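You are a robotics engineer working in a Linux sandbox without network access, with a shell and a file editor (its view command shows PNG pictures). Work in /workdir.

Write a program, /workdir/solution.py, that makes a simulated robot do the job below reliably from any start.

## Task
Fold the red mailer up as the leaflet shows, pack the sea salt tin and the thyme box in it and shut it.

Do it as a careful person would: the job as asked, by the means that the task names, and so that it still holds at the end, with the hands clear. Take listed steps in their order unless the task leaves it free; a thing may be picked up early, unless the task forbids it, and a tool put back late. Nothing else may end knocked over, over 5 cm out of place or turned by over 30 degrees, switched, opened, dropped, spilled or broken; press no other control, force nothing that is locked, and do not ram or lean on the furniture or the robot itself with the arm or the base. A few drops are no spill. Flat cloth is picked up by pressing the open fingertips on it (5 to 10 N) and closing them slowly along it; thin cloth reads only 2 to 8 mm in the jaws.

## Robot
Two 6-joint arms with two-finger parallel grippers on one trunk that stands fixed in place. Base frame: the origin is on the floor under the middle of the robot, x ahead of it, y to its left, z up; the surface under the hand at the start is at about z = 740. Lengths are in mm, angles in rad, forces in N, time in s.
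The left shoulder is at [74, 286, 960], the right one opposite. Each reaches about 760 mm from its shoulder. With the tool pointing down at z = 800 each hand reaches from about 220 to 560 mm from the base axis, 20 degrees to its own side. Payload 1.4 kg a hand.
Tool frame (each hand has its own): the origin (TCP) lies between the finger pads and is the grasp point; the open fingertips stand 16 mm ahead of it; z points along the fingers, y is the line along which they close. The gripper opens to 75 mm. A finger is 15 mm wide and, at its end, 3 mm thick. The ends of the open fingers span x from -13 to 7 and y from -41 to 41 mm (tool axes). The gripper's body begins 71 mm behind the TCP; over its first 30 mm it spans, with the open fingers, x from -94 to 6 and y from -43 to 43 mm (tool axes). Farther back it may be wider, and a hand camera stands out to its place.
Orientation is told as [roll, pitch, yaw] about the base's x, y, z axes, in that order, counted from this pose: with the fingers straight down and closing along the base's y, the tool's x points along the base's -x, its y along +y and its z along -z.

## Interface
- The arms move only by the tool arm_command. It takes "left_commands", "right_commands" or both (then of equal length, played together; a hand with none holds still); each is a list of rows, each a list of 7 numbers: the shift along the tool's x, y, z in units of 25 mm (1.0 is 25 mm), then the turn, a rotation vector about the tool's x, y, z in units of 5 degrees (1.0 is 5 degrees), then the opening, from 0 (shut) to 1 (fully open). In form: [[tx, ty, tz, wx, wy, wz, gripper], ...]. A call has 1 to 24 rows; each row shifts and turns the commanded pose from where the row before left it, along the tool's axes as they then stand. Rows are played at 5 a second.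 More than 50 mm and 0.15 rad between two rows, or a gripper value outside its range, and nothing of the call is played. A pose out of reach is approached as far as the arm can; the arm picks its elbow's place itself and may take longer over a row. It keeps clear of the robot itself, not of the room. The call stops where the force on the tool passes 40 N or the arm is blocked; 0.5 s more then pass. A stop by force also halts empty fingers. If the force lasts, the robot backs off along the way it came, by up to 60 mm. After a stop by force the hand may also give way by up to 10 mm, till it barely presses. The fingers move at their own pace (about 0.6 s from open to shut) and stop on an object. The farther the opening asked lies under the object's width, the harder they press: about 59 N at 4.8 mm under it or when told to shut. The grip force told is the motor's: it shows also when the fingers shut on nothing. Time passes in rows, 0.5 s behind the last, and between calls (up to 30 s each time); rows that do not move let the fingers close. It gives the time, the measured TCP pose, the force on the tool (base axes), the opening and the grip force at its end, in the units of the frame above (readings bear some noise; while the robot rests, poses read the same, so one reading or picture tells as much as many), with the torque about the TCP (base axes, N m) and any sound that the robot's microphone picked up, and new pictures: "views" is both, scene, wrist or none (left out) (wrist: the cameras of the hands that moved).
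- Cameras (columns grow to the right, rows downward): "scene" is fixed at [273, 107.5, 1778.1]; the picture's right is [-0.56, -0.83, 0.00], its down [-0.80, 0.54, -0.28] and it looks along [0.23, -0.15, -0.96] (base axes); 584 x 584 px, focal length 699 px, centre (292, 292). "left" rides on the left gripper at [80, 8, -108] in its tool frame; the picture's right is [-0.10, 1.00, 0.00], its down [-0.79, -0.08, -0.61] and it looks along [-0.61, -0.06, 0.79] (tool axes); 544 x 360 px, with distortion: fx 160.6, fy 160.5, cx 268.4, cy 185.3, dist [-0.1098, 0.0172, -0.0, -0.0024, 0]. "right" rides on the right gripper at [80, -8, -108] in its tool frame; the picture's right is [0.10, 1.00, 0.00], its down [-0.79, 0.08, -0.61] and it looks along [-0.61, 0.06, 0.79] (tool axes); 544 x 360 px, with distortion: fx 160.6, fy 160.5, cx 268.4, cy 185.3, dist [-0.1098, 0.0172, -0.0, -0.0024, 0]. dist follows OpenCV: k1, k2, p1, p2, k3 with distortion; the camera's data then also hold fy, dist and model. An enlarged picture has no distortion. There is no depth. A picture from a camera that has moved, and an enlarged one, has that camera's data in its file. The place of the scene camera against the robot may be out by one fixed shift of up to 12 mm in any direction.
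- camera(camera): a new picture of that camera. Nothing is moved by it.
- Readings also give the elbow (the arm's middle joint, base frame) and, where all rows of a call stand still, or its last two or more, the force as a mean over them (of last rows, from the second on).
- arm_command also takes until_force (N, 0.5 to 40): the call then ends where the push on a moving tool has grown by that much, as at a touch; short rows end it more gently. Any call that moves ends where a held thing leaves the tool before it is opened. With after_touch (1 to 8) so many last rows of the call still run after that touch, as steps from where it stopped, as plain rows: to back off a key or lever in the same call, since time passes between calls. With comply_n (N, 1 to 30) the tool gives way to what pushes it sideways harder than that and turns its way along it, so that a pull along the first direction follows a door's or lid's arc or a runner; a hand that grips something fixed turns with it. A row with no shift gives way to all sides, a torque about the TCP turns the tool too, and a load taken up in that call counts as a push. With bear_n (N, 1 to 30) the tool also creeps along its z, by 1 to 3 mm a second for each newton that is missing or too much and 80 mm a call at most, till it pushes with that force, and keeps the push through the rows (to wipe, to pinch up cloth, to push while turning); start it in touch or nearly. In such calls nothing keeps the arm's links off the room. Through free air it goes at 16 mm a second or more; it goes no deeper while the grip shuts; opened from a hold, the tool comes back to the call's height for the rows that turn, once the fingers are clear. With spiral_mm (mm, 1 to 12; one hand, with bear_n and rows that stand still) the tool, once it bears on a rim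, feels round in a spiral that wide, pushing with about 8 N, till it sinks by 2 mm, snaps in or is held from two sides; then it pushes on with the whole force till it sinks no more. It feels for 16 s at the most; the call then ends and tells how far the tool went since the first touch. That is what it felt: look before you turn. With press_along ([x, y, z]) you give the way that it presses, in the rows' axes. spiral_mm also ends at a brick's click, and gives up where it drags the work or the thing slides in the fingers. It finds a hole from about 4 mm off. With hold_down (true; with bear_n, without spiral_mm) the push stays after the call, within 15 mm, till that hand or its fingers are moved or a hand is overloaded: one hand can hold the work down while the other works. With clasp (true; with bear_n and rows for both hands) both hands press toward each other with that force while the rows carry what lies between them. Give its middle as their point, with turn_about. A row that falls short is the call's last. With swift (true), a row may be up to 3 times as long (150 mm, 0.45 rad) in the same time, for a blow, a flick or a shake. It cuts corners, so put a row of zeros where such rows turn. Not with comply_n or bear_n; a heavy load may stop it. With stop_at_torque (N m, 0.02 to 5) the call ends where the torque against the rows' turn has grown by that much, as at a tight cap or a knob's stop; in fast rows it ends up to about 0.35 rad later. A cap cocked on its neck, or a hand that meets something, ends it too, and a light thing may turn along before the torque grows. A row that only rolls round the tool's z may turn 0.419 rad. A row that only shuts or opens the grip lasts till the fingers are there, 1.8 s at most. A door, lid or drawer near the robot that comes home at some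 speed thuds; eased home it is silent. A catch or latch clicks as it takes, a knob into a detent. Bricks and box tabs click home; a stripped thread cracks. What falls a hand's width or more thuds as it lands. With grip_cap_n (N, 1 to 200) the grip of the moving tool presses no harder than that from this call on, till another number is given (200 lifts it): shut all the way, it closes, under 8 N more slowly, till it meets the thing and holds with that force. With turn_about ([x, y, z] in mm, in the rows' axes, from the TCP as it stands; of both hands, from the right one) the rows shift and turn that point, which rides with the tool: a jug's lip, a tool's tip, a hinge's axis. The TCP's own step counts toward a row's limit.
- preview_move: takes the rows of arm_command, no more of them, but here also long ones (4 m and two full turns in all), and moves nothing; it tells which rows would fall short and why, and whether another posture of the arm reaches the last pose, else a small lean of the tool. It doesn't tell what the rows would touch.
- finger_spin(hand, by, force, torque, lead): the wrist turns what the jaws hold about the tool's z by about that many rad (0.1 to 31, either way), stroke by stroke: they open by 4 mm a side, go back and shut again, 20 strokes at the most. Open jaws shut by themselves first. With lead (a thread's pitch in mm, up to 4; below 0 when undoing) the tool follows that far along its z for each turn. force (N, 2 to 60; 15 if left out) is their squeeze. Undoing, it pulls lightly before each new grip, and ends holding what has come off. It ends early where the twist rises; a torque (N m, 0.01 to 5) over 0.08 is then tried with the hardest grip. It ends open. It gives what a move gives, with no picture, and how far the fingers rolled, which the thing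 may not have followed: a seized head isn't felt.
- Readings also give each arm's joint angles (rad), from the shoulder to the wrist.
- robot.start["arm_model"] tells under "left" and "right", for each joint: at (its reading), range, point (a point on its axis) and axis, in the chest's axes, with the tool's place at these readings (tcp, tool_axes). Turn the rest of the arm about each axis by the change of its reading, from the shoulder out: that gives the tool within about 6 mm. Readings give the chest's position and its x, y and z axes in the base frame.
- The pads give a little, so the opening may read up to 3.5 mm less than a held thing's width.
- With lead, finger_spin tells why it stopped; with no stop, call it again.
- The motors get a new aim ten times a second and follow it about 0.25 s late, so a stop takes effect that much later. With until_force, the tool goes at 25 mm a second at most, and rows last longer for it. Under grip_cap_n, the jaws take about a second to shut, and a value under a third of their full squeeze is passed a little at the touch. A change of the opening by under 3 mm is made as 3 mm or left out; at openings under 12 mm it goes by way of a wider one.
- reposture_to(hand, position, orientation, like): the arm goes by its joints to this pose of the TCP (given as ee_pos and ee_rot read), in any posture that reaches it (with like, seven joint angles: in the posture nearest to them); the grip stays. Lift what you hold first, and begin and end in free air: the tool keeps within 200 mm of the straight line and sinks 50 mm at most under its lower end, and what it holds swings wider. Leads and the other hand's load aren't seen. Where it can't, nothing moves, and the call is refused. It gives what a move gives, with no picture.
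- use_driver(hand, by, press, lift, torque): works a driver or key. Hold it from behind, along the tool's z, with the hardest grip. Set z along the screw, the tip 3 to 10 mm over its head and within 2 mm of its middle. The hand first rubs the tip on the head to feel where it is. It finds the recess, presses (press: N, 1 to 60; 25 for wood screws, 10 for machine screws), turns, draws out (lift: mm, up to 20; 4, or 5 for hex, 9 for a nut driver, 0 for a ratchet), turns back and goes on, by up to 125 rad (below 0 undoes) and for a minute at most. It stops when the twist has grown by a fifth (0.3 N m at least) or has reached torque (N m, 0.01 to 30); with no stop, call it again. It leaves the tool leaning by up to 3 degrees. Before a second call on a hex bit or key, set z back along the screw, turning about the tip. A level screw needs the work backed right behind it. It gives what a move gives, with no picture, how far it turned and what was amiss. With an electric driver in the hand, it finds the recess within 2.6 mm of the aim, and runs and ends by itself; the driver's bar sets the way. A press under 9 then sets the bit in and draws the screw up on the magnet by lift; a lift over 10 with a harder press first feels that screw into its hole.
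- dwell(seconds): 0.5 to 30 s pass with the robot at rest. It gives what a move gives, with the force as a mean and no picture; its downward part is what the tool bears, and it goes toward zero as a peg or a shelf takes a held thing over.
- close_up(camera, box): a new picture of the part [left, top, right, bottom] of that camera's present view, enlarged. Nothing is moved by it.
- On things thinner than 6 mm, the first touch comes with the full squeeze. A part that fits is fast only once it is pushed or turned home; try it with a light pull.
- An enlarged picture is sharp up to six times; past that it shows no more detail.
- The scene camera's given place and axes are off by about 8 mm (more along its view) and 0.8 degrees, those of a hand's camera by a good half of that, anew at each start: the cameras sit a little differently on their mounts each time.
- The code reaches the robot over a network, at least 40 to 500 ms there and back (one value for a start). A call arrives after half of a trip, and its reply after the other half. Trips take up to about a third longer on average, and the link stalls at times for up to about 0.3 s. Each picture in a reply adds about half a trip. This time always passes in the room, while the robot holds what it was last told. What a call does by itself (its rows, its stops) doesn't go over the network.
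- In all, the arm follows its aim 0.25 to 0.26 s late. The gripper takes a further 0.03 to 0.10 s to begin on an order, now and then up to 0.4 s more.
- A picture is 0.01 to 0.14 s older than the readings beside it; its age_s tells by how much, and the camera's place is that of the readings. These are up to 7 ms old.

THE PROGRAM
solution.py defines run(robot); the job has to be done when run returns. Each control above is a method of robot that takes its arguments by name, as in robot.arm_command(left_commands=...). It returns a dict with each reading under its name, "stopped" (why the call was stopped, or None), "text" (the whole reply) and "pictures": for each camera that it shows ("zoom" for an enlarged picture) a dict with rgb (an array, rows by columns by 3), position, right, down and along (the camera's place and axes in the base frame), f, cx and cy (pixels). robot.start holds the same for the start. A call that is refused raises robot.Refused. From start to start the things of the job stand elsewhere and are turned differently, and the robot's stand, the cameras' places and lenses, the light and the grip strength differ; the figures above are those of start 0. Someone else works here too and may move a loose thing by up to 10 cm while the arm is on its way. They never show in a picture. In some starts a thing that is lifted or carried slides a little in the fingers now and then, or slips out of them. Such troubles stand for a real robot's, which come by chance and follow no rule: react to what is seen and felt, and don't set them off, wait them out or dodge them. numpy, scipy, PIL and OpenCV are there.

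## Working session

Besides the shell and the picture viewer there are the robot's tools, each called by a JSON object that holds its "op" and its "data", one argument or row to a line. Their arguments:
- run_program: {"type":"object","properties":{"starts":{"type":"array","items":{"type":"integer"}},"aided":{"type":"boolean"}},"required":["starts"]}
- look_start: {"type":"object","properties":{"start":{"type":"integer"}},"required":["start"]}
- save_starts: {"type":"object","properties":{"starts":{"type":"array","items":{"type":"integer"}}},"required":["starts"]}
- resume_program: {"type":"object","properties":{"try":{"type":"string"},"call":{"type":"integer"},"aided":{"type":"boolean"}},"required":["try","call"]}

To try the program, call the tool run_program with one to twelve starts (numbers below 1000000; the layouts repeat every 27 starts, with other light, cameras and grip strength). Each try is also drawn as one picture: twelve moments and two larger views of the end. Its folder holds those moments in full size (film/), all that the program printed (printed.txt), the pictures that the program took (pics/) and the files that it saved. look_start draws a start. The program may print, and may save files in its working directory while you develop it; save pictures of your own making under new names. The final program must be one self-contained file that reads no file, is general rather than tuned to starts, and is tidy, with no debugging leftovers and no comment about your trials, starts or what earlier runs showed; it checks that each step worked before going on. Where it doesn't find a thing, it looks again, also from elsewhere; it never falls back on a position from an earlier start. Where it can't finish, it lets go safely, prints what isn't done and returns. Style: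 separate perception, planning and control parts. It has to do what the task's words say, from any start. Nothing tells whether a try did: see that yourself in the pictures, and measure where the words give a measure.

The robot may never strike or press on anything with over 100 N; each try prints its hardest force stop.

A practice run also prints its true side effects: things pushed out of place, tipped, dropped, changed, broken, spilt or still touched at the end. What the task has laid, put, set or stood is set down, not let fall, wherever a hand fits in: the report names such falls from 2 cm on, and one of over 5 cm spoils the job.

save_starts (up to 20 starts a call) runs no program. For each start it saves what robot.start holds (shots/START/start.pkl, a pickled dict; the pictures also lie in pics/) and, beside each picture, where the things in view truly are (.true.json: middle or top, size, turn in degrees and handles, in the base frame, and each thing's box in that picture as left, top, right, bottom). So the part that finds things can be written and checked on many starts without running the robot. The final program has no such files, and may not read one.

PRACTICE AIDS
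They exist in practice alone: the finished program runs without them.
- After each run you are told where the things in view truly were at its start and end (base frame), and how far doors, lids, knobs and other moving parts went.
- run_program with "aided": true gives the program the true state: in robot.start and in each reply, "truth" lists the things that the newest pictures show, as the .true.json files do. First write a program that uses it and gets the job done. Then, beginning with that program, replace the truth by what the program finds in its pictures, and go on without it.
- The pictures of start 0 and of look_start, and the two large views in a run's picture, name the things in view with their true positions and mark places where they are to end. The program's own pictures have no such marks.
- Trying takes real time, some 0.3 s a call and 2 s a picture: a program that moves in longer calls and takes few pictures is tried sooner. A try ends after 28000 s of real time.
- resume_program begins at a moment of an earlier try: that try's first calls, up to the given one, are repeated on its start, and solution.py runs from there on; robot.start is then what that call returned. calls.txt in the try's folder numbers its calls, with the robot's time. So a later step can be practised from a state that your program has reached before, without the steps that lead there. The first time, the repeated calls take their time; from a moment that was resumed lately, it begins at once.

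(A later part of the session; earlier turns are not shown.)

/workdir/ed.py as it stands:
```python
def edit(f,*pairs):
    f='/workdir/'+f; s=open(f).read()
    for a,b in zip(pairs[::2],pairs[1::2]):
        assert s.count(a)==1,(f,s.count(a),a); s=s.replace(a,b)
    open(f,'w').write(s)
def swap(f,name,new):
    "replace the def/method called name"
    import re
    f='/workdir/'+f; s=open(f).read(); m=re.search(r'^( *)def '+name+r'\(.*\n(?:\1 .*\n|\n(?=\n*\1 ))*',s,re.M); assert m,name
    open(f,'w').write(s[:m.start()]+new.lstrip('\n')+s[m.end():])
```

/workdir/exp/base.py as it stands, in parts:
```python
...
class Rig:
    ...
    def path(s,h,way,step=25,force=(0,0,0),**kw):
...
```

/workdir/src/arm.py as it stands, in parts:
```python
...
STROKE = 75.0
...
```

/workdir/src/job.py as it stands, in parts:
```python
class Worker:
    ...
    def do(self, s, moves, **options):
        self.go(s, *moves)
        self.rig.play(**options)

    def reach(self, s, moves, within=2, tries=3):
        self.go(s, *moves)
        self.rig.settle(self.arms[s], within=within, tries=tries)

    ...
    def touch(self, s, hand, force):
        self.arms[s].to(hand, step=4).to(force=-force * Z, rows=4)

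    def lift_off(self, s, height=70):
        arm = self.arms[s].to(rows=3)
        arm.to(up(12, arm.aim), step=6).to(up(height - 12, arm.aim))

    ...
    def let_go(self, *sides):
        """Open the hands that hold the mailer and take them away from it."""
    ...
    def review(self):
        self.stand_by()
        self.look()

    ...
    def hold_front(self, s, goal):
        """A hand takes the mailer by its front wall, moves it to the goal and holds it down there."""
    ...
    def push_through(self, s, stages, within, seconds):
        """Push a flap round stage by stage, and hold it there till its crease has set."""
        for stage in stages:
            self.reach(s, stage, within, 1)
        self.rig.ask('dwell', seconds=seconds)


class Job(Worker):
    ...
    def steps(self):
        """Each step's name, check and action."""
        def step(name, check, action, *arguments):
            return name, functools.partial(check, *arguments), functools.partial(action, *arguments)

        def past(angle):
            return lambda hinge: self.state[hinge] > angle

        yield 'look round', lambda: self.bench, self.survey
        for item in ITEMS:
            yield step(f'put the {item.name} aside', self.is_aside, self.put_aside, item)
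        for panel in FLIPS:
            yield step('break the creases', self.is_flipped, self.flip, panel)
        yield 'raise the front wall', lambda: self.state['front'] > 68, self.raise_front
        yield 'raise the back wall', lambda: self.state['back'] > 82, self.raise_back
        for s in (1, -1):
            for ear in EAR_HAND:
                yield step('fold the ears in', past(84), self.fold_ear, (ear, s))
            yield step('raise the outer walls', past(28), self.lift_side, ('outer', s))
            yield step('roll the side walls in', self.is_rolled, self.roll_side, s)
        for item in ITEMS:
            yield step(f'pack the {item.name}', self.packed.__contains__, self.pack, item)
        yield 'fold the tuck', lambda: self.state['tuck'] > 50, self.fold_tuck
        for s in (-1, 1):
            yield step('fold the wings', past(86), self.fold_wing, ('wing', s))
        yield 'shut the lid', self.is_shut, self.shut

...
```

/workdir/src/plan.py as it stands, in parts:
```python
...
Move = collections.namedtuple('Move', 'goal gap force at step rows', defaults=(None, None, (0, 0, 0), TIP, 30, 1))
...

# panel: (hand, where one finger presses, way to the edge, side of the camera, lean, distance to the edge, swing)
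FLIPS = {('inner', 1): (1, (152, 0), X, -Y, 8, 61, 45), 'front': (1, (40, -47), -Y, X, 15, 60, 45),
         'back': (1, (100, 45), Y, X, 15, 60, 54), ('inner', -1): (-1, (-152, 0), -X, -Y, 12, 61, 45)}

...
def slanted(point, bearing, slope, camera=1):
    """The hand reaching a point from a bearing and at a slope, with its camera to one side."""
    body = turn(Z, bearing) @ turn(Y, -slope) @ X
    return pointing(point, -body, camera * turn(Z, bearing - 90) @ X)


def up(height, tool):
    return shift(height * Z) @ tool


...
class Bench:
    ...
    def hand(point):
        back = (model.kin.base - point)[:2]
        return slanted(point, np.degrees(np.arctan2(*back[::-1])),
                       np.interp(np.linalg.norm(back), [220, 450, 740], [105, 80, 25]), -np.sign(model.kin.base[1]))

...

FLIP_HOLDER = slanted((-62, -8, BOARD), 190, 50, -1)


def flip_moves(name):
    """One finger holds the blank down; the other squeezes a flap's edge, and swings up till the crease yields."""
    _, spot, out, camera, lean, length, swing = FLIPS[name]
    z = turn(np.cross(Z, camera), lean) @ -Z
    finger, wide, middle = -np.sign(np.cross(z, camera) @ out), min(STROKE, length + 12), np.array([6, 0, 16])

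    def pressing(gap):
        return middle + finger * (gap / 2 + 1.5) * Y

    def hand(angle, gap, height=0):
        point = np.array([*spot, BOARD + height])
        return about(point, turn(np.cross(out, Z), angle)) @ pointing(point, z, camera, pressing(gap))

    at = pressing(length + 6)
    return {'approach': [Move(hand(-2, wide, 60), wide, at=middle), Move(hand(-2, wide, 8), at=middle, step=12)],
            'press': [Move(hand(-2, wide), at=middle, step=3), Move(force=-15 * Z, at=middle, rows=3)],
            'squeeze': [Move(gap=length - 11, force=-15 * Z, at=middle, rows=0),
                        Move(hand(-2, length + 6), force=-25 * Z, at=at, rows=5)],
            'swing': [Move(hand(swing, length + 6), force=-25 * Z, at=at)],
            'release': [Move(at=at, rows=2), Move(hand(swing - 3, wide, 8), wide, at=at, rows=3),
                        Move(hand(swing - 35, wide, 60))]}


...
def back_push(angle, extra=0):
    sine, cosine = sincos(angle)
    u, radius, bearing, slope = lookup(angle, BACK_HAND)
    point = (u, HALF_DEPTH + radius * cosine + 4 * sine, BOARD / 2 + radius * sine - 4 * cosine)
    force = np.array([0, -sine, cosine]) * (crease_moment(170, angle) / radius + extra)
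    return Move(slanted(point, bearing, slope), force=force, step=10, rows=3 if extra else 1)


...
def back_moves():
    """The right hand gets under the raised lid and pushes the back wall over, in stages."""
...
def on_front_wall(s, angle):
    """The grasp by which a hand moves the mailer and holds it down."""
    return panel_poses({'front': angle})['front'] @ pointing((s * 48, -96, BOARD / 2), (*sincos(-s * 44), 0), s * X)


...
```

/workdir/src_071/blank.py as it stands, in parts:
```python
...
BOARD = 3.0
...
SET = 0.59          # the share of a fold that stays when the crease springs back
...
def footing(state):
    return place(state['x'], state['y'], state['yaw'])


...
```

```bash
cd /workdir && sed -n 330,620p src/job.py; cat dev/h.py
```

```text
            self.look()
            if apart(before, footing(self.state)) > 12:
                raise Trouble('the mailer has moved')
            self.expected.update(spot_of(goal))
            self.slide(paths, 11)
            self.review()
        raise Trouble('the blank does not follow the fingers')

    def is_flipped(self, panel):
        return np.degrees(np.arccos(panel_poses(self.state)[panel][2, 2])) > (9 if panel in CENTRAL else 13)

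    def flip(self, panel):
        self.bring_blank()
        s, moves = FLIPS[panel][0], flip_moves(panel)
        self.approach(s, moves['approach'])
        if panel == 'back':
            self.reach(-1, [Move(up(70, FLIP_HOLDER), 0), Move(up(8, FLIP_HOLDER), step=15)], 3)
            self.touch(-1, footing(self.state) @ FLIP_HOLDER, 15)
        self.reach(s, moves['approach'][1:], 1.5)
        self.expected[panel] = 17
        self.do(s, moves['press'])
        self.do(s, moves['squeeze'], grip_cap_n=15)
        self.do(s, moves['swing'])
        self.do(s, moves['release'], grip_cap_n=15)
        if panel == 'back':
            self.lift_off(-1)
        self.review()

    def raise_front(self):
        self.bring_blank()

        def plan():
            back = inverse(footing(self.state))
            return front_moves(self.state['front'], back @ self.bench.swing, back @ self.bench.push)

        self.approach(-1, plan()['approach'])
        moves = plan()
        self.expected.update(spot_of(self.bench.push), front=82, tip=10)
        self.do(-1, moves['fork'])
        self.do(-1, moves['grasp'], grip_cap_n=200)
        self.do(-1, moves['fold'])
        self.rig.ask('dwell', seconds=12)
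        self.reach(-1, moves['return'])
        self.do(-1, moves['release'])
        self.review()

    def raise_back(self):
        if apart(footing(self.state), self.bench.push) > 35:
            self.hold_front(-1, self.bench.push)
            self.let_go()
            self.look()
        moves = back_moves()
        self.approach(-1, [Move(up(110, BACK_HOLDER), 0), Move(up(40, BACK_HOLDER))])
        self.expected.update(back=82, tip=0)
        self.reach(-1, [Move(up(8, BACK_HOLDER), step=15)], 3)
        self.touch(-1, footing(self.state) @ BACK_HOLDER, 28)
        self.reach(1, moves['approach'], 3)
        self.go(1, *moves['enter'])
        self.push_through(1, moves['stages'], 5, 0.5)
        force = 3
        for _ in range(6):
            self.do(1, [back_push(138, force)])
            self.expected.update(back=139, lid=0)
            self.look()
            lack = 144.5 - overfold(self.state)
            if lack < 1.5:
                break
            force += min(4, lack / 1.5)
        self.rig.ask('dwell', seconds=12)
        self.expected.update(back=86, lid=0)
        self.do(1, moves['release'])
        self.lift_off(-1, 110)
        self.review()

    def limit(self, flap):
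        """How far to push a flap so that it springs back to a right angle: farther, if once was not enough."""
        if self.state[flap] > 74:
            self.limits[flap] = min(170, self.limits[flap] + min(12, (92 - self.state[flap]) / SET))
        return self.limits[flap]

    def fold_ear(self, ear):
        s = ear[1]
        self.hold_front(-s, self.bench.fold)
        moves = ear_moves(*ear, self.state, self.limit(ear))
        self.expected[ear] = 89
        self.reach(s, moves['approach'], 3, 2)
        self.push_through(s, moves['stages'], 3, 12)
        self.do(s, moves['release'])
        self.review()

    def lift_side(self, wall):
        s = wall[1]
        self.hold_front(-s, self.bench.fold)
        moves = lift_moves(s, self.state['inner', s])
        self.expected[wall] = 40
        self.reach(s, moves['approach'], 2, 2)
        self.do(s, moves['enter'])
        self.reach(s, moves['raise'], 4, 1)
        self.do(s, moves['release'])
        self.review()

    def is_rolled(self, s):
        return ('outer', s) in self.locked

    def latch(self, s, moves):
        """Squeeze the double wall and draw its inner half down. Tells whether the tabs clicked home."""
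        arm, clicks = self.arms[s], self.rig.clicks
        self.reach(s, moves['straddle'], 3, 2)
        if arm.miss()[2] > 8:
            raise Trouble('the side wall is not between the fingers')
        self.do(s, moves['narrow'], grip_cap_n=200)
        self.do(s, moves['squeeze'])
        for grip, phase in ((6, 'ease'), (9, 'regrip'), (4, 'regrip')):
            for stroke in [moves[phase]] + [[move] for move in moves['draw']]:
                if self.rig.clicks < clicks + 2:
                    self.do(s, stroke, grip_cap_n=grip)
        arm.to(arm.pose, rows=3)
        self.rig.play(grip_cap_n=2)
        self.do(s, [Move(gap=40, rows=6)], grip_cap_n=200)
        arm.to(up(70, arm.aim))
        return self.rig.clicks > clicks

    def seat(self, s):
        """Press a side wall's top level; if the fingers slip off it, once more a little to the other side."""
        u = 82.5
        for _ in range(3):
            self.reach(s, seat_moves(s, u)['approach'])
            self.do(s, seat_moves(s, u)['press'])
            across, _, height = self.arms[s].miss() @ footing(self.state)[:3, :3]
            self.lift_off(s, 30)
            if height > -6:
                break
            u -= np.copysign(3, s * across)

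    def roll_side(self, s):
        self.hold_front(-s, self.bench.fold)
        if not self.is_rolled(-s):
            self.expected.update(back=86)
            for moves in upright_moves(s, self.state).values():
                self.do(s, moves)
        moves = roll_moves(s, self.state['outer', s], curled=('top', s) not in self.locked)
        self.expected.update({('outer', s): 52, ('top', s): 30, ('inner', s): 73})
        if self.state['outer', s] < 75:
            self.reach(s, moves['approach'], 2, 2)
            self.locked.pop(('top', s), None)
            self.push_through(s, moves['stages'], 4, 8)
        else:
            self.reach(s, moves['above'])
        if not self.latch(s, moves):
            return self.review()
        done = {('outer', s): 90, ('top', s): 94, ('inner', s): 86, **{(ear, s): 90 for ear in EAR_HAND}}
        self.expected.update(done, back=89)
        self.seat(s)
        self.review()
        if self.state['outer', s] > 84:
            self.locked.update(done, front=89.5, back=89.5)

    def pack(self, item):
        if apart(footing(self.state), self.bench.pack) > 15:
            self.let_go()
            self.hold_front(1, self.bench.pack)
        self.let_go()
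        where = self.places[item] if item in self.places else self.peek(item)
        if not lies_inside(where, self.state):
            self.carry_in(item)
            where = self.peek(item)
        if lies_inside(where, self.state) and not lies_neatly(item, where, self.state):
            path = stow_path(item, self.places.pop(item), self.state)
            self.rig.settle(self.arms[item.side].to(up(80, path[0]), 24).to(up(8, path[0]), step=12))
            self.slide({item.side: path}, 4)
            where = self.peek(item)
        if lies_inside(where, self.state):
            self.packed.add(item)
        self.review()

    def peek(self, item):
        """Where an item lies, looking into the box first."""
        self.stand_by(item.side, where=PEEK)
        self.look()
        if (where := self.sight(item, footing(self.state) @ berth(item))) is None:
            self.search(item, self.eyes.views())
        else:
            self.places[item] = where
        return self.places[item]

    def carry_in(self, item):
        s, arm = item.side, self.arms[item.side]
        self.pick(item)
        for stage in ('beside', 'over'):
            self.approach(s, pack_moves(item, ITEM_GRASP)[stage])
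            self.check_held(item)
        held = arm.pose @ inverse(ITEM_GRASP)
        seen, clarity = fit_item([self.eyes.view(arm.side)], item, held, {'x': 0.5, 'y': 3})
        moves = pack_moves(item, inverse(seen) @ arm.pose if clarity > 0.3 else ITEM_GRASP)
        self.reach(s, moves['align'], 1.5)
        self.check_held(item)
        self.reach(s, moves['lower'], 1.5, 2)
        self.do(s, moves['rest'])
        del self.holds[s]
        self.do(s, moves['release'])

    def fold_tuck(self):
        self.hold_front(-1, self.bench.pack)
        self.hold_tuck(1)
        moves = tuck_moves(1)
        self.expected.update(lid=-5, tuck=68)
        self.do(1, moves['fold'])
        self.rig.ask('dwell', seconds=10)
        self.reach(1, moves['return'], 3, 2)
        self.do(1, [Move(force=-10 * Z, rows=3)])
        self.let_go(-1)
        self.look()

    def fold_wing(self, wing):
        s = wing[1]
        if self.holds.get(-s) != 'tuck':
            self.let_go()
            self.look()
            self.hold_tuck(-s)
            self.expected.update(lid=-5, tuck=68)
            self.reach(-s, [Move(on_tuck(-s, -5, 70))], 3, 2)
            self.go(-s, Move(force=-10 * Z, rows=3))
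            self.look()
        moves = wing_moves(s, self.state, self.limit(wing))
        self.expected[wing] = 93
        self.reach(s, moves['approach'], 3, 2)
        self.push_through(s, moves['stages'], 2.5, 12)
        self.do(s, moves['release'])
        self.review()

    def is_tucked(self):
        return self.state['lid'] > 57 and self.state['tuck'] > np.interp(self.state['lid'], [60, 85], [92, 78])

    def is_shut(self):
        return self.pressed_home and self.is_tucked() and self.state['lid'] > 81

    def steer_tuck(self, moves):
        self.reach(1, moves['approach'])
        self.expected.update(lid=68, tuck=103)
        self.do(1, moves['bend'])
        self.do(1, moves['pinch'], grip_cap_n=8)
        for stage in moves['steer']:
            self.reach(1, stage, 4, 2)
        self.do(1, moves['change'], grip_cap_n=200)
        self.look()
        if not self.is_tucked():
            self.expected.update(lid=35, tuck=68)
            raise Trouble('the tuck is not inside')

    def shut(self):
        self.hold_side_wall()
        if self.state['lid'] < 5:
            self.expected.update(lid=17)
            self.do(1, lean_moves())
            self.look()
        moves = lid_moves(self.state)
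        if self.is_tucked():
            self.reach(1, moves['above'], 3)
        else:
            self.steer_tuck(moves)
        self.expected.update(lid=91, tuck=89)
        self.do(1, moves['lower'])
        self.do(1, moves['press'])
        self.rig.ask('dwell', seconds=12)
        self.pressed_home = self.arms[1].miss()[2] < 4
        self.lift_off(1, 60)
        self.let_go()
        self.review()


def run(robot):
    job = Job(robot)
    steps = list(job.steps())
    for number, (_, check, action) in enumerate(steps):
        try:
            job.complete(check, action)
        except Trouble as trouble:
            job.withdraw()
            print(f'Stopped: {trouble}. Not done:', ', '.join(dict.fromkeys(step[0] for step in steps[number:])))
            return
    print('The mailer is folded, packed and shut.')


import pickle,sys,time,traceback,glob,os
np.set_printoptions(precision=1,suppress=True,linewidth=200)
RESUME=None; STOP=99; PROBE=(); CAMS=('scene',)
SH={k:(k[0]+k[-1] if isinstance(k,str) else 'LR'[k[1]>0]+''.join(w[0] for w in k[0].split('_'))) for k in HINGES}
TN={k:'red mailer '+({'front':'front wall','back':'back wall','lid':'lid','tuck':'tuck flap'}[k] if isinstance(k,str) else ('left ','right ')[k[1]>0]+{'outer':'outer wall','top':'wall top','inner':'inner wall','front_ear':'front ear','back_ear':'back ear','wing':'lid wing'}[k[0]]) for k in HINGES}
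class H: probed={}; n=0; truth={}; fresh=set(); G=None; said={}; clock=0; looks=[]; out=[]; tally=None; step=0; job=None
def log(*a): print('[%d %.0f]'%(H.n,H.clock),*a,file=open('log.txt','a'))
def say(t): H.out.append(t); log('##',t)
def where_():
    f=sys._getframe(1); o=[]
    while f:
        if f.f_code.co_name in Job.__dict__ or f.f_code.co_name in('pick','hold_front','hold_tuck','slide','withdraw','search'): o.append('%s:%d'%(f.f_code.co_name,f.f_lineno-f.f_code.co_firstlineno))
        f=f.f_back
    return o[0] if o else ''
def true_pose(name,turned=0):
    t=H.truth[name]; return H.G@place(*t['centre'][:2],t['yaw']+turned)
_ask=Rig.ask
def ask(s,c,**k):
    H.n+=1
    try: r=_ask(s,c,**k)
    except Trouble as t: log('  ',where_(),'STOP',str(t)[:100]); raise
    H.clock=r.get('clock',H.clock)
    for t in r.get('truth',[]): H.truth[t['name']]=t; H.fresh.add(t['name'])
    for p in r.get('pictures',{}).values(): p['call']=H.n
    if c in('arm_command','dwell'):
        ex=[l[:160] for l in r['text'].split('\n') if not l.startswith(('left_','right_','chest','clock','left joints','right joints','stops so'))]
        R=footing(H.job.state)[:3,:3].T
        log('  ',where_(),*['%s m%d,%d,%d g%.0f F%d,%d,%d'%(a.side[0],*(R@a.miss()).round(),a.width,*(R@a.felt).round()) for a in s.arms.values() if a.side+'_commands' in k],*ex)
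        if H.step in PROBE and H.truth and not any(a.rows for a in s.arms.values()):
            M=footing(H.job.state); [H.job.eyes.view(n,apply(M,corners((-170,-90,0),(170,90,170)))) for n in CAMS]; o=[]
            for k in HINGES:
                t=H.truth.get(TN[k],{}).get('now',0)
                if abs(t-H.probed.get(k,0))>1.9: H.probed[k]=t; o.append('%s%.0f'%(SH[k],t))
            E=spot_of(inverse(M)@true_pose('red mailer'))
            log('P',*o,'@%.0f,%.0f,%.0f'%tuple(E.values()) if max(map(abs,E.values()))>3.5 else '','T%d'%H.truth['red mailer']['tilt'] if H.truth['red mailer']['tilt']>1 else '')
    return r
Rig.ask=ask
def dump(v): return dict(name=v.name,lens={k:x for k,x in v.lens.items() if k!='rgb'},clear=cv2.imencode('.png',v.clear.astype('u1'))[1],pose=v.locate()[0],slack=v.slack)
_fit=fit_mailer
def fit_mailer(*a): r=_fit(*a); H.tally=r[1]; H.fitted=r[0]; return r
_track=track_mailer
def track_mailer(views,last,expected,*a):
    r=_track(views,last,expected,*a); st=H.fitted; T=None
    s=' '.join('%s%d/%d'%(v.name[0],*t) for v,t in zip(views,H.tally))+' @%.0f,%.0f,%.0f t%.0f'%(st['x'],st['y'],st['yaw'],st['tip'])
    if H.truth:
        E=spot_of(inverse(true_pose('red mailer'))@footing(st)); s+=' e%.1f,%.1f,%.1f T%d'%(E['x'],E['y'],E['yaw'],H.truth['red mailer']['tilt'])
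        T={k:H.truth[TN[k]]['now'] for k in HINGES if TN[k] in H.fresh}|spot_of(true_pose('red mailer'))|{'tip':H.truth['red mailer']['tilt']}
    for k in HINGES:
        t=(T or {}).get(k,np.nan)
        if k in expected or abs(t-st[k])>4 or abs(st[k]-last[k])>4 or abs(t-H.said.get(k,0))>4: s+=' %s=%.0f(%.0f)'%(SH[k],st[k],t); H.said[k]=t if t==t else st[k]
    log('LOOK' if r else 'LOST',where_(),s.replace('(nan)','')); H.fresh=set()
    H.looks.append(dict(views=[dump(v) for v in views],last=last,expected=dict(expected),more=(dict(a[0]),*a[1:]),truth=T,where=where_(),n=H.n,got=r)); return r
_fi=fit_item
def fit_item(views,item,where,steps):
    r=_fi(views,item,where,steps); s='%.0f,%.0f,%.0f %.2f'%(*spot_of(r[0]).values(),r[1])
    D=inverse(where)@r[0]; s+=' d%s%s'%(D[:3,3],np.degrees(rotlog(D[:3,:3])))
    if item.name in H.truth:
        t=H.truth[item.name]; s+=' e%s tilt%d uv%s'%(apply(r[0],9*Z)-apply(H.G,t['centre']),t.get('tilt',0),apply(inverse(true_pose('red mailer'))@H.G,t['centre']))
    log('ITEM',where_(),item.name[:3],s); H.looks.append(dict(views=[dump(v) for v in views],item=item.side,guess=where,steps=steps,n=H.n)); return r
_cal=Eyes.calibrate
def calibrate(s,views):
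    r=_cal(s,views); say('cal%.2f'%(H.tally[:,0].sum()/H.tally[:,1].sum())+('' if r else '!')); log(H.tally.T)
    if r and H.truth: t=H.truth['red mailer']; H.G=footing(r)@inverse(place(*t['centre'][:2],t['yaw'])); log('gauge',footing(r)[:2,3]-t['centre'][:2],r['yaw']-t['yaw'])
    H.looks.append(dict(views=[dump(v)|dict(args=getattr(v.locate,'args',None)) for v in views],cal=r,truth=dict(H.truth),n=H.n)); return r
Eyes.calibrate=calibrate
def save(job):
    job.rig.play()
    pickle.dump(dict(job={k:v for k,v in job.__dict__.items() if k not in('rig','arms','eyes','bench','places','packed','holds')},bench=job.bench and (job.bench.edge,job.bench.taken),places={i.side:p for i,p in job.places.items()},packed=[i.side for i in job.packed],holds=job.holds,
      arms={k:({n:getattr(a,n) for n in('command','sense','trim','force','at','aim','gap')},a.model.errors) for k,a in job.arms.items()},scene=job.eyes.scene_errors,H=(H.n,H.truth,H.G,H.said)),open('state_%d.pkl'%H.step,'wb'))
def run(robot):
    first=0; t0=time.time()
    if RESUME:
        d=glob.glob('/workdir/runs/%s'%RESUME[0])[0]; first=RESUME[1]; S=pickle.load(open(d+'/state_%d.pkl'%first,'rb'))
        robot.start.update(pickle.load(open(d+'/start.pkl','rb')))
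    pickle.dump(dict(robot.start),open('start.pkl','wb')); H.job=job=Job(robot)
    if RESUME:
        job.__dict__.update(S['job']); job.bench=Bench(*S['bench']); job.places={ITEMS[s>0]:p for s,p in S['places'].items()}; job.packed={ITEMS[s>0] for s in S['packed']}; job.holds=S['holds']; job.eyes.scene_errors[:]=S['scene']; H.n,H.truth,H.G,H.said=S['H']
        for k,a in job.arms.items(): a.__dict__.update(S['arms'][k][0]); e=S['arms'][k][1]; a.model.errors[:]=e if len(e)==30 else np.insert(e,21,[0,0,0])
        job.rig.ask('dwell',seconds=.5); globals().get('PATCH',id)(job)
    try:
        for H.step,(name,check,action) in list(enumerate(job.steps()))[first:STOP]:
            save(job); log('STEP',H.step,name); k=[0]
            def act():
                k[0]+=1
                if k[0]>1: say('%d#%d'%(H.step,k[0]))
                try: action()
                except Trouble as t:
                    tb=[f for f in traceback.extract_tb(t.__traceback__) if f.name in Job.__dict__ or f.name in('pick','hold_front','hold_tuck')]
                    say('%d!%s:%s'%(H.step,tb[-1].name if tb else '',str(t).replace('the force on the tool passed its limit','force')[:60])); raise
            job.complete(check,act)
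            if H.step==0: b=job.bench; log('bench',b.edge,b.flip[:2,3])
        H.step+=1; save(job); say('DONE')
    except Trouble as t: say('FAILED %d %s'%(H.step,str(t)[:40])); job.withdraw()
    except Exception: say(traceback.format_exc()[-500:])
    pickle.dump(H.looks,open('looks.pkl','wb')); print(' | '.join(H.out),'n=%d'%H.n)
```

```bash
cd /workdir && cat off/dry2.py && cat src/arm.py && cat res.sh mk.sh && ls runs | tail -30 | tr '\n' ' '
```

```text
"dry run with ideal robot and perception. usage: dry2.py layouts edge,leaflet,cy laststep"
import os; os.environ['OMP_NUM_THREADS']=os.environ['OPENBLAS_NUM_THREADS']='1'
import sys,pickle; C={}; exec(open('/workdir/off/chk.py').read(),C); sys.path.insert(0,'/workdir/off'); from things import find
for _f in 'kin blank arm see see2 plan ctl eyes job'.split(): exec(compile(open(f'/workdir/src/{_f}.py').read(),_f,'exec'))
class Fake:
    class Refused(Exception): pass
    start=pickle.load(open('/workdir/shots/9/start.pkl','rb'))
    def dwell(s,**k): return dict(text='')
LIM=dict(room=1,lean=-1,tab=10,guard=-3,body=6,fing=2,arms=40); worst={}
def low(k,v,tag=''):
    if v<worst.get(k,(LIM[k],))[0]:
        f=sys._getframe()
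        while f.f_code.co_filename!='job' or f.f_code.co_name in('go','do','reach','approach','push_through'): f=f.f_back
        worst[k]=(v,'%s@%s%d'%(tag,f.f_code.co_name[:5],f.f_lineno))
short=lambda n:str(n) if not isinstance(n,tuple) else n[0]+'LR'[n[1]>0]
ot=Arm.to; og=ArmModel.off_the_stand
def to(s,goal=None,gap=None,force=(0,0,0),at=TIP,step=30,rows=1):
    a0=s.aim; n=len(s.rows); ot(s,goal,gap,force,at,step,rows); h=s.side[0]
    for c,g in s.rows[n:]:
        q,r=s.model.kin.solve(c); rg=s.model.kin.range; low('room',r*100,h+str(np.minimum(q-rg[:,0],rg[:,1]-q).argmin()+1))
    q=s.model.joints(s.aim)[0]; low('lean',-57*np.linalg.norm(rotlog(s.aim[:3,:3].T@s.model.kin.forward(s.model.nearest(s.aim,s.at))[:3,:3])),h) if step!=30 or np.any(force) else 0; low('guard',s.model.kin.forward(q)[0,3]-og(s.model,q)[0,3],h)
    free=step==30 and rows==1 and not np.any(force) and not J.holds.get(1 if h=='r' else -1) in('front','tuck')
    for sh in ((.2,.4,.6,.8,1) if free else (1,)):
        st={**J.state,**J.expected} if J.late else J.state
        c=C['check'](s.side,blend(a0,s.aim,sh),s.gap,footing(st),st,['floor']); low('tab',c['tab'],h)
        for k in('body','fing') if free else (): low(k,c[k][0],h+':'+short(c[k][1]))
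    if np.any(force): J.late=True
    s.width=52 if J.holds.get(1 if h=='r' else -1) in ITEMS else s.gap
    return s
Arm.to=to; Arm.pose=property(lambda s:s.aim if hasattr(s,'aim') else s.reading)
def play(s,**k):
    A=[a.rows or [(a.command,a.gap)] for a in s.arms.values()]; n=max(map(len,A))
    for i in range(n-1,-1,-3): low('arms',C['arms_dist'](*A[0][min(i,len(A[0])-1)],*A[1][min(i,len(A[1])-1)]))
    for a,r in zip(s.arms.values(),A): a.command=r[-1][0]; a.rows=[]
Rig.play=play; Eyes.view=lambda *a:None; fit_item=lambda v,i,w,s:(w,1)
def look(s,*a): s.rig.play(); s.state={**s.state,**s.expected}; s.expected={}; s.late=False
overfold=lambda st:144
_l=Job.latch
Job.latch=lambda *a:_l(*a) or True
def survey(s):
    t=find(N,'red mailer'); s.state.update(x=t['centre'][0],y=t['centre'][1],yaw=t['yaw']); s.true={}
    for it in ITEMS: t=find(N,it.name); s.places[it]=s.true[it]=place(*t['centre'][:2],t['yaw']+90)
    s.bench=Bench(EDGE,(MAP[...,0]>LEAF)|(MAP[...,1]<CY-385)|(MAP[...,1]>CY+385))
    for k,a in s.arms.items(): a.aim=a.command=place(385,0,-90)@tilted(k,*SURVEYS[0])
def sight(s,it,g): s.rig.play(); s.true[it]=g; return g
def search(s,it,v=()): s.places[it]=s.true[it]
osl=Worker.slide
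def slide(s,paths,f):
    osl(s,paths,f)
    if len(paths)==1:
        (k,p),=paths.items(); it=ITEMS[k>0]; s.true[it]=shift(apply(p[-1],TIP)-apply(p[0],TIP))@s.true[it]; print(N,'pull',k)
Worker.look,Worker.survey,Worker.sight,Worker.search,Worker.slide=look,survey,sight,search,slide
for N in eval(sys.argv[1]):
  for EDGE,LEAF,CY in eval(sys.argv[2]):
    J=Job(Fake()); J.late=False
    for i,(name,check,act) in enumerate(list(J.steps())[:int(sys.argv[3])]):
        for k in range(3):
            if check(): break
            act(); J.rig.play() if 0 else 0
            if 'aside' in name: it=act.args[0]; worst['to']=(J.places[it][0,3],',%d'%J.places[it][1,3])
        else: print(N,name,'NOT DONE')
        if worst: print(N,EDGE,CY,i,getattr(act,'func',act).__name__,' '.join('%s=%.0f%s'%(k,*v) for k,v in worst.items())); worst.clear()


# ---------------------------------------------------------------- model of an arm

TIP = np.array([0, 0, 16.0])
STROKE = 75.0
STIFFNESS = np.array([80, 80, 80, 10, 10, 10.0])            # N m per rad
FRICTION = np.array([0.6, 0.4, 0.48, 0.16, 0.16, 0.145])    # N m
FRICTION_SHARE = np.array([0.15, 0.176, 0.176, 0.06, 0.1, 0.1])
FLEX = np.array([0, 1, 1.3, 6, 5, 5])                       # mrad per N m, between motor and link
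DROOP = np.array([0, 0.67, 0.2, 0, 0, 0])                   # mrad per N m of the arm's weight
STAND_EDGE, STAND_LEVEL, STAND_HALF = 159.0, 832.0, 38.0    # the beam that the arms stand on, with a margin
FINGER = np.array([(x, y, z) for z, back, thick in ((17, -6, 4), (-25, -50, 18), (-48, -92, 28), (-71, -92, 28))
                   for x in (back, 8) for y in (-1, thick)], float)
HAND = [corners((-94, -48, -101), (6, 48, -66)), corners((-80, -36, -200), (-8, 36, -101)),
        corners((0, -12, -138), (70, 12, -115)), corners((60, -26, -138), (104, 26, -96))]
BALL = unit(np.vstack([corners((-1, -1, -1), (1, 1, 1)), np.eye(3), -np.eye(3)]))


def camera_pose(picture):
    axes = np.transpose([picture['right'], picture['down'], picture['along']])
    return pose(Rotation.from_matrix(axes).as_matrix(), picture['position'])


def nudge(errors):
    """A small shift (mm) and turn (mrad) of a camera in its own axes."""
    return pose(rotvec(errors[3:6] / 1000), errors[:3])


def nudge_effects(camera):
    return np.kron(np.diag([1, 0.001]), camera[:3, :3])


class ArmModel:
    """Where hand and camera truly are, given the motors' angles and the arm's errors."""

    OFFSET, SAG, PLAY, BASE, MOUNT = (slice(k, k + 6) for k in range(0, 30, 6))
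    MEAN = np.ravel([[0] * 6, [0, 1.1, 1.6, 7.4, 11, 0], [-3.3, -1.6, -0.5, -2.5, -2.3, -3], [0, 0, 0, 0, -14, 0],
                     [0] * 6])
    SPREAD = np.ravel([[13, 9, 8, 42, 25, 42], [0.01, 0.3, 0.4, 1, 2, 1], [0.3, 0.3, 0.7, 1.5, 1.2, 1.8],
                       [6, 3, 3, 5, 7, 0.01], [3.5, 3.5, 5, 5, 7, 5]])

    def __init__(self, side, start):
        self.kin = Kinematics(start['arm_model'][side], np.array([0, 0, round(start['chest position'][2])]))
        self.errors = np.array(self.MEAN, float)
        self.mount = inverse(read_pose(start, side)) @ camera_pose(start['pictures'][side])

    def torques(self, q, force=(0, 0, 0), at=TIP):
        """Joint torques from the arm's weight, and those that make the tool's point push with a force."""
        tool, points, axes = self.kin.chain(q)
        masses = np.array([0, 1.4, 1.0, 0.45, 0.4, 0.7])
        centres = np.vstack([(points[:4] + points[1:5]) / 2, points[5], apply(tool, [-40, 0, -90])])
        beyond = np.triu(np.tile(masses, (6, 1)))
        moments = (beyond @ centres - beyond.sum(1)[:, None] * points) / 1000
        weight = -9.81 * (moments[:, 1] * axes[:, 0] - moments[:, 0] * axes[:, 1])
        return weight, np.cross(axes, (apply(tool, at) - points) / 1000) @ np.asarray(force, float)

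    def bend(self, weight, push, sense):
        """How far the links stand from their motors' angles."""
        errors = self.errors
        return (errors[self.OFFSET] + errors[self.SAG] * weight + errors[self.PLAY] * sense - FLEX * push) / 1000

    def seat(self):
        """How the whole arm is shifted and tilted."""
        return shift(self.kin.points[0]) @ nudge(self.errors[self.BASE]) @ shift(-self.kin.points[0])

    def true_pose(self, motors, sense, force=(0, 0, 0), at=TIP):
        return self.seat() @ self.kin.forward(motors + self.bend(*self.torques(motors, force, at), sense))

    def camera(self, motors, sense, force, at):
        """The camera's true pose, and how each error shifts (3 rows) and turns (3 rows) it."""
        weight, push = self.torques(motors, force, at)
        tool, points, axes = self.kin.chain(motors + self.bend(weight, push, sense))
        camera = tool @ self.mount @ nudge(self.errors[self.MOUNT])
        joints, tilts = (np.vstack([np.cross(spins, camera[:3, 3] - pivots).T, spins.T]) / 1000
                         for spins, pivots in ((axes, points), (np.eye(3), points[0])))
        effects = np.hstack([joints, joints * weight, joints * sense, np.eye(6, 3), tilts, nudge_effects(camera)])
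        return self.seat() @ camera, effects

    def solids(self, tool, gap):
        """Convex pieces that enclose hand and arm."""
        points = apply(self.seat(), self.kin.chain(self.joints(tool)[0])[1])
        finger = FINGER + gap / 2 * Y
        return ([apply(tool, part) for part in (finger, finger * (1, -1, 1), *HAND)]
                + [np.vstack([a + 52 * BALL, b + 52 * BALL]) for a, b in zip(points[1:4], points[2:5])])

    def joints(self, tool):
        return self.kin.solve(inverse(self.seat()) @ tool)

    def nearest(self, tool, at):
        """Joint angles for a pose; where the wrist is at its limit, the hand turns a little about its point."""
        limits = (self.kin.range + (0.06, -0.06)).T + self.errors[self.OFFSET] / 1000
        for _ in range(6):
            q = self.joints(tool)[0]
            excess = (q - q.clip(*limits))[3:]
            if np.abs(excess).max() < 0.005:
                break
            tool = about(apply(tool, at), rotvec(-0.8 * excess @ self.kin.chain(q)[2][3:])) @ tool
        return q

    def ease(self, tool):
        """The room (rad) that the joints have left at a pose, or less if it is too near the stand."""
        q, room = self.joints(tool)
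        return min(room, 0.5 - (self.off_the_stand(q) - self.kin.forward(q))[0, 3] / 10)

    def order(self, q, sense, force, at):
        """The motor angles to ask for, so that the links come to rest at q and push with the force."""
        weight, push = self.torques(q, force, at)
        friction = FRICTION + FRICTION_SHARE * np.abs(weight - push)
        motors = q - self.bend(weight, push, sense) - DROOP * weight / 1000
        return (motors + (push + friction * sense) / STIFFNESS).clip(*(self.kin.range + (0.02, -0.02)).T)

    def off_the_stand(self, q):
        """The tool pose at q, moved ahead as far as wrist, hand and camera need to clear the robot's stand."""
        tool, points, _ = self.kin.chain(q)
        centres = np.vstack([points[3:5], apply(tool, [(-44, 0, -85), (86, 0, -122)])])
        radii = np.array([54, 64, 74, 32.0])
        height = np.maximum(0, np.abs(centres[:, 2] - STAND_LEVEL) - STAND_HALF)
        reach = np.sqrt(np.maximum(0, radii ** 2 - height ** 2)) - 3 * np.maximum(0, height - radii)
        return shift(X * max(0, (STAND_EDGE + reach - centres[:, 0]).max())) @ tool
#!/bin/bash
# res.sh run step [python]  -> builds and prints the call to resume at
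cd /workdir; echo -e "RESUME=('$1',$2)\n$3" > dev/r.py; ./mk.sh dev/h.py dev/r.py; python3 -c "import pickle;print(pickle.load(open('runs/$1/state_$2.pkl','rb'))['H'][0])"
#!/bin/bash
cd /workdir; cat src/{kin,blank,arm,see,see2,plan,ctl,eyes,job}.py "$@" > solution.py; python3 -c "exec(open('/workdir/solution.py').read())"
065_start22 065_start3 065_start4 066_start33 067_start33 068_start33 069_start10 069_start11 069_start12 069_start13 069_start15 069_start33 069_start7 069_start8 070_start8 071_start13 071_start17 071_start18 071_start19 071_start2 071_start20 071_start24 071_start25 071_start26 071_start8 072_start2 073_start2 074_start2 075_start2 076_start2 
```

```bash
cd /workdir && sed -n '/^def track_mailer/,/^def [a-z]*_[a-z]*(.*item/p' src/see.py | head -70; sed -n '/^def refine_mailer/,/^def track/p' src/see.py; cat off/po.py | head -40; grep -h "bench" runs/06[3-9]*/log.txt runs/071*/log.txt | awk '{print $4,$5,$6,$7}' | sort | uniq -c
```

```text
def track_mailer(views, last, expected, locked, radius=0):
    """The mailer's state, from the last one, the changes expected since and the creases that are locked.

    It is sought within a radius of where it should be. Gives None if the views do not bear the result out.
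    """
    guess = {**last, **expected, **locked}
    loose = [key for key in HINGES if key in expected and key not in locked]
    steps = {key: step for key, step in dict(x=8, y=8, yaw=4, tip=4, back=6, lid=6).items() if key not in locked}

    def score(state):
        return overlap(views, state) - 0.5 * sum(abs(state[key] - guess[key]) for key in HINGES)

    def improve(state):
        offsets = range(-radius, radius + 1, 40)
        state = max(({**state, 'x': state['x'] + x, 'y': state['y'] + y} for x in offsets for y in offsets), key=score)
        for _ in range(2):
            state = climb(score, state, steps, 2)[0]
            for key in loose:
                state = max([state] + [{**state, key: angle} for angle in range(-20, 151, 10)], key=score)
        return climb(score, state, {**steps, **dict.fromkeys(loose, 8)}, 3)[0]

    rough = max((improve({**{key: guess[key] + share * (last[key] - guess[key]) for key in guess}, **locked})
                 for share in ((0, 0.5, 1) if expected else (0,))), key=score)
    state = max((refine_mailer(views, start, locked) for start in (rough, guess)), key=lambda fit: 2 * fit[1] - fit[2])[0]
    state = refine_mailer(views, state, locked)[0]
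    for key in loose:
        low, high = min(last[key] - 8, state[key] - 24), max(last[key] + 8, state[key] + 24)
        options = [state] + [{**state, key: angle} for angle in np.arange(low, high, 4)]
        state = max(options, key=lambda option: support(views, option) - min(3, abs(option[key] - state[key]) / 5))
    state, found, sought = refine_mailer(views, state, locked)
    return state if found > max(60, 0.65 * sought) else None
def refine_mailer(views, state, locked):
    """The best fit near a state, and how many points of its border were found and sought."""
    spreads = {**dict.fromkeys(FREEDOMS, 3), 'x': 8, 'y': 8, **dict.fromkeys([*locked, 'lift', 'roll', 'tip'], 0.3)}
    prior = {**state, **locked, 'lift': 0, 'roll': 0, 'tip': 0}
    if abs(state['tip']) > 2:
        spreads['tip'], spreads['roll'], prior['tip'] = 4, 1, state['tip']
    state, tally = fit_mailer(views, state, prior, spreads, (8, 6, 4, 3, 2, 2))
    return state, *tally.T @ [1 / view.slack for view in views]


def track_mailer(views, last, expected, locked, radius=0):
exec(open('/workdir/off/opt.py').read())
for _f in 'arm see see2 plan'.split(): exec(compile(open(f'/workdir/src/{_f}.py').read(),_f,'exec'))
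def line(M,ang,hands,W=dict(room=25,tab=12,plate=15,body=14,fing=3,arms=40)):
    return ' '.join('%s%s=%.0f:%s'%(*k,v[0],v[1] if not isinstance(v[1],tuple) else v[1][0]) for k,v in clear(M,ang,hands).items() if v[0]<W[k[0]])
      2 188.0 [386. -50.] 
      1 192.0 [390. -50.] 
      1 192.0 [390. 0.] 
      1 196.0 [386. -5.] 
      1 200.0 [386. -10.] 
      1 200.0 [390. -10.] 
      1 200.0 [390. -15.] 
      1 244.0 [386. 5.] 
      1 244.0 [390. 0.] 
      1 244.0 [390. 10.] 
      1 244.0 [390. 15.] 
      3 248.0 [390. -10.] 
      1 248.0 [390. -50.] 
      1 248.0 [390. -55.] 
      2 248.0 [390. 0.] 
      2 252.0 [390. 0.] 
      1 260.0 [390. 0.] 
      1 280.0 [390. 0.] 
      1 284.0 [390. -10.] 
      2 284.0 [390. 0.] 
      2 288.0 [390. 0.] 
      2 292.0 [390. 0.] 
      1 300.0 [390. -5.] 
      1 304.0 [390. 0.] 
      2 352.0 [426. -5.] 
```

```bash
cd /workdir && cat > /tmp/e1.py <<'EOF'
import sys; sys.path.insert(0,'/workdir')
from ed import *
edit('plan', """FLIPS = {('inner', 1): (1, (152, 0), X, -Y, 8, 61, 45), 'front': (1, (40, -47), -Y, X, 15, 60, 45),
         'back': (1, (100, 45), Y, X, 15, 60, 54), ('inner', -1): (-1, (-152, 0), -X, -Y, 12, 61, 45)}""",
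"""FLIPS = {('inner', 1): (1, (152, 0), X, -Y, 8, 61), 'front': (1, (40, -47), -Y, X, 15, 60),
         ('inner', -1): (-1, (-152, 0), -X, -Y, 12, 61)}""",
"lean, distance to the edge, swing)", "lean, distance to the edge)",
"""FLIP_HOLDER = slanted((-62, -8, BOARD), 190, 50, -1)


""", "",
"lean, length, swing = FLIPS", "lean, length = FLIPS",
"hand(swing, length + 6)", "hand(45, length + 6)",
"""Move(hand(swing - 3, wide, 8), wide, at=at, rows=3),
                        Move(hand(swing - 35, wide, 60))]}""", """Move(hand(42, wide, 8), wide, at=at, rows=3), Move(hand(10, wide, 60))]}""",
"min(STROKE, length + 12)", "length + 12")
swap('plan','back_moves','''def back_moves(end):
    """The right hand gets under the lifted lid, pushes the back wall up to an angle in stages, and follows it back."""
    rest = back_push(SET * end - 12).goal
    return {'approach': [Move(slanted((190, 170, 70), 20, 45), 0), Move(slanted((160, 185, 12), 15, 28))],
            'enter': [Move(slanted((112, 174, 12), 15, 28), step=12)],
            'stages': [[back_push(last - lack) for lack in (20, 10, 0)] for last in range(40, end + 1, 30)],
            'release': [Move(back_push(angle).goal, step=10) for angle in np.linspace(end - 5, SET * end - 12, 4)]
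            + [Move(slanted((180, max(130, rest[1, 3]), min(100, rest[2, 3])), 25, 35))]}
''')
edit('job', """        if panel == 'back':
            self.reach(-1, [Move(up(70, FLIP_HOLDER), 0), Move(up(8, FLIP_HOLDER), step=15)], 3)
            self.touch(-1, footing(self.state) @ FLIP_HOLDER, 15)
""", "", """        if panel == 'back':
            self.lift_off(-1)
""", "",
"""        yield 'raise the back wall', lambda: self.state['back'] > 82""", """        yield 'break the back crease', lambda: self.state['back'] > 15, self.prise_back
        yield 'raise the back wall', lambda: self.state['back'] > 82""",
"        moves = back_moves()\n", "        moves = back_moves(130)\n",
"    def raise_back(self):", '''    def prise_back(self):
        """The blank is tipped up by its front wall, so that a finger gets under the lid."""
        moves = back_moves(70)
        self.hold_front(-1, self.bench.push)
        self.reach(1, moves['approach'], 3)
        self.reach(-1, [Move(on_front_wall(-1, 56), force=-4 * Z)], 3, 1)
        self.expected.update(back=35)
        self.do(1, moves['enter'])
        self.do(-1, [Move(on_front_wall(-1, 89.5), force=-18 * Z)])
        self.push_through(1, moves['stages'], 5, 3)
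        self.do(1, moves['release'])
        self.let_go()
        self.review()

    def raise_back(self):''')
EOF
cat ed.py; python3 /tmp/e1.py && python3 off/dry2.py "[9]" "[(250,700,0),(190,650,-60),(352,800,0),(250,700,60)]" 9 | grep -E "prise|raise_back"
```

```text
def edit(f,*pairs):
    f='/workdir/'+f; s=open(f).read()
    for a,b in zip(pairs[::2],pairs[1::2]):
        assert s.count(a)==1,(f,s.count(a),a); s=s.replace(a,b)
    open(f,'w').write(s)
def swap(f,name,new):
    "replace the def/method called name"
    import re
    f='/workdir/'+f; s=open(f).read(); m=re.search(r'^( *)def '+name+r'\(.*\n(?:\1 .*\n|\n(?=\n*\1 ))*',s,re.M); assert m,name
    open(f,'w').write(s[:m.start()]+new.lstrip('\n')+s[m.end():])Traceback (most recent call last):
  File "/tmp/e1.py", line 3, in <module>
    edit('plan', """FLIPS = {('inner', 1): (1, (152, 0), X, -Y, 8, 61, 45), 'front': (1, (40, -47), -Y, X, 15, 60, 45),
    ~~~~^^^^^^^^^^^^^^^^^^^^^^^^^^^^^^^^^^^^^^^^^^^^^^^^^^^^^^^^^^^^^^^^^^^^^^^^^^^^^^^^^^^^^^^^^^^^^^^^^^^^^^^^^^^^^^^
             'back': (1, (100, 45), Y, X, 15, 60, 54), ('inner', -1): (-1, (-152, 0), -X, -Y, 12, 61, 45)}""",
             ^^^^^^^^^^^^^^^^^^^^^^^^^^^^^^^^^^^^^^^^^^^^^^^^^^^^^^^^^^^^^^^^^^^^^^^^^^^^^^^^^^^^^^^^^^^^^^^^^
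    ...<10 lines>...
                            Move(hand(swing - 35, wide, 60))]}""", """Move(hand(42, wide, 8), wide, at=at, rows=3), Move(hand(10, wide, 60))]}""",
                            ^^^^^^^^^^^^^^^^^^^^^^^^^^^^^^^^^^^^^^^^^^^^^^^^^^^^^^^^^^^^^^^^^^^^^^^^^^^^^^^^^^^^^^^^^^^^^^^^^^^^^^^^^^^^^^^^^^^^^^
    "min(STROKE, length + 12)", "length + 12")
    ^^^^^^^^^^^^^^^^^^^^^^^^^^^^^^^^^^^^^^^^^^
  File "/workdir/ed.py", line 2, in edit
    f='/workdir/'+f; s=open(f).read()
                       ~~~~^^^
FileNotFoundError: [Errno 2] No such file or directory: '/workdir/plan'
```

```bash
cd /workdir && diff -q src/plan.py src_071/plan.py; grep -c prise src/job.py; sed -i "s/edit('plan'/edit('src\/plan.py'/; s/swap('plan'/swap('src\/plan.py'/; s/edit('job'/edit('src\/job.py'/" /tmp/e1.py && python3 /tmp/e1.py && python3 off/dry2.py "[9]" "[(250,700,0),(190,650,-60),(352,800,0),(250,700,60)]" 9 | grep -E "prise|raise_back"
```

```text
0
9 250 0 7 prise_back tab=-2r@prise376 lean=-3l@prise377
9 250 0 8 raise_back tab=-3l@touch41 body=1l:wingL@lift_45 fing=-1l:wingL@lift_45
9 190 -60 7 prise_back tab=-2r@prise376
9 190 -60 8 raise_back tab=-3l@touch41 body=1l:wingL@lift_45 fing=-1l:wingL@lift_45
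9 352 0 7 prise_back tab=-2r@prise376 lean=-6l@prise377
9 352 0 8 raise_back tab=-3l@touch41 body=1l:wingL@lift_45 fing=-1l:wingL@lift_45
9 250 60 7 prise_back lean=-16l@prise377 tab=-2r@prise376
9 250 60 8 raise_back tab=-3l@touch41 body=1l:wingL@lift_45 fing=-1l:wingL@lift_45
```

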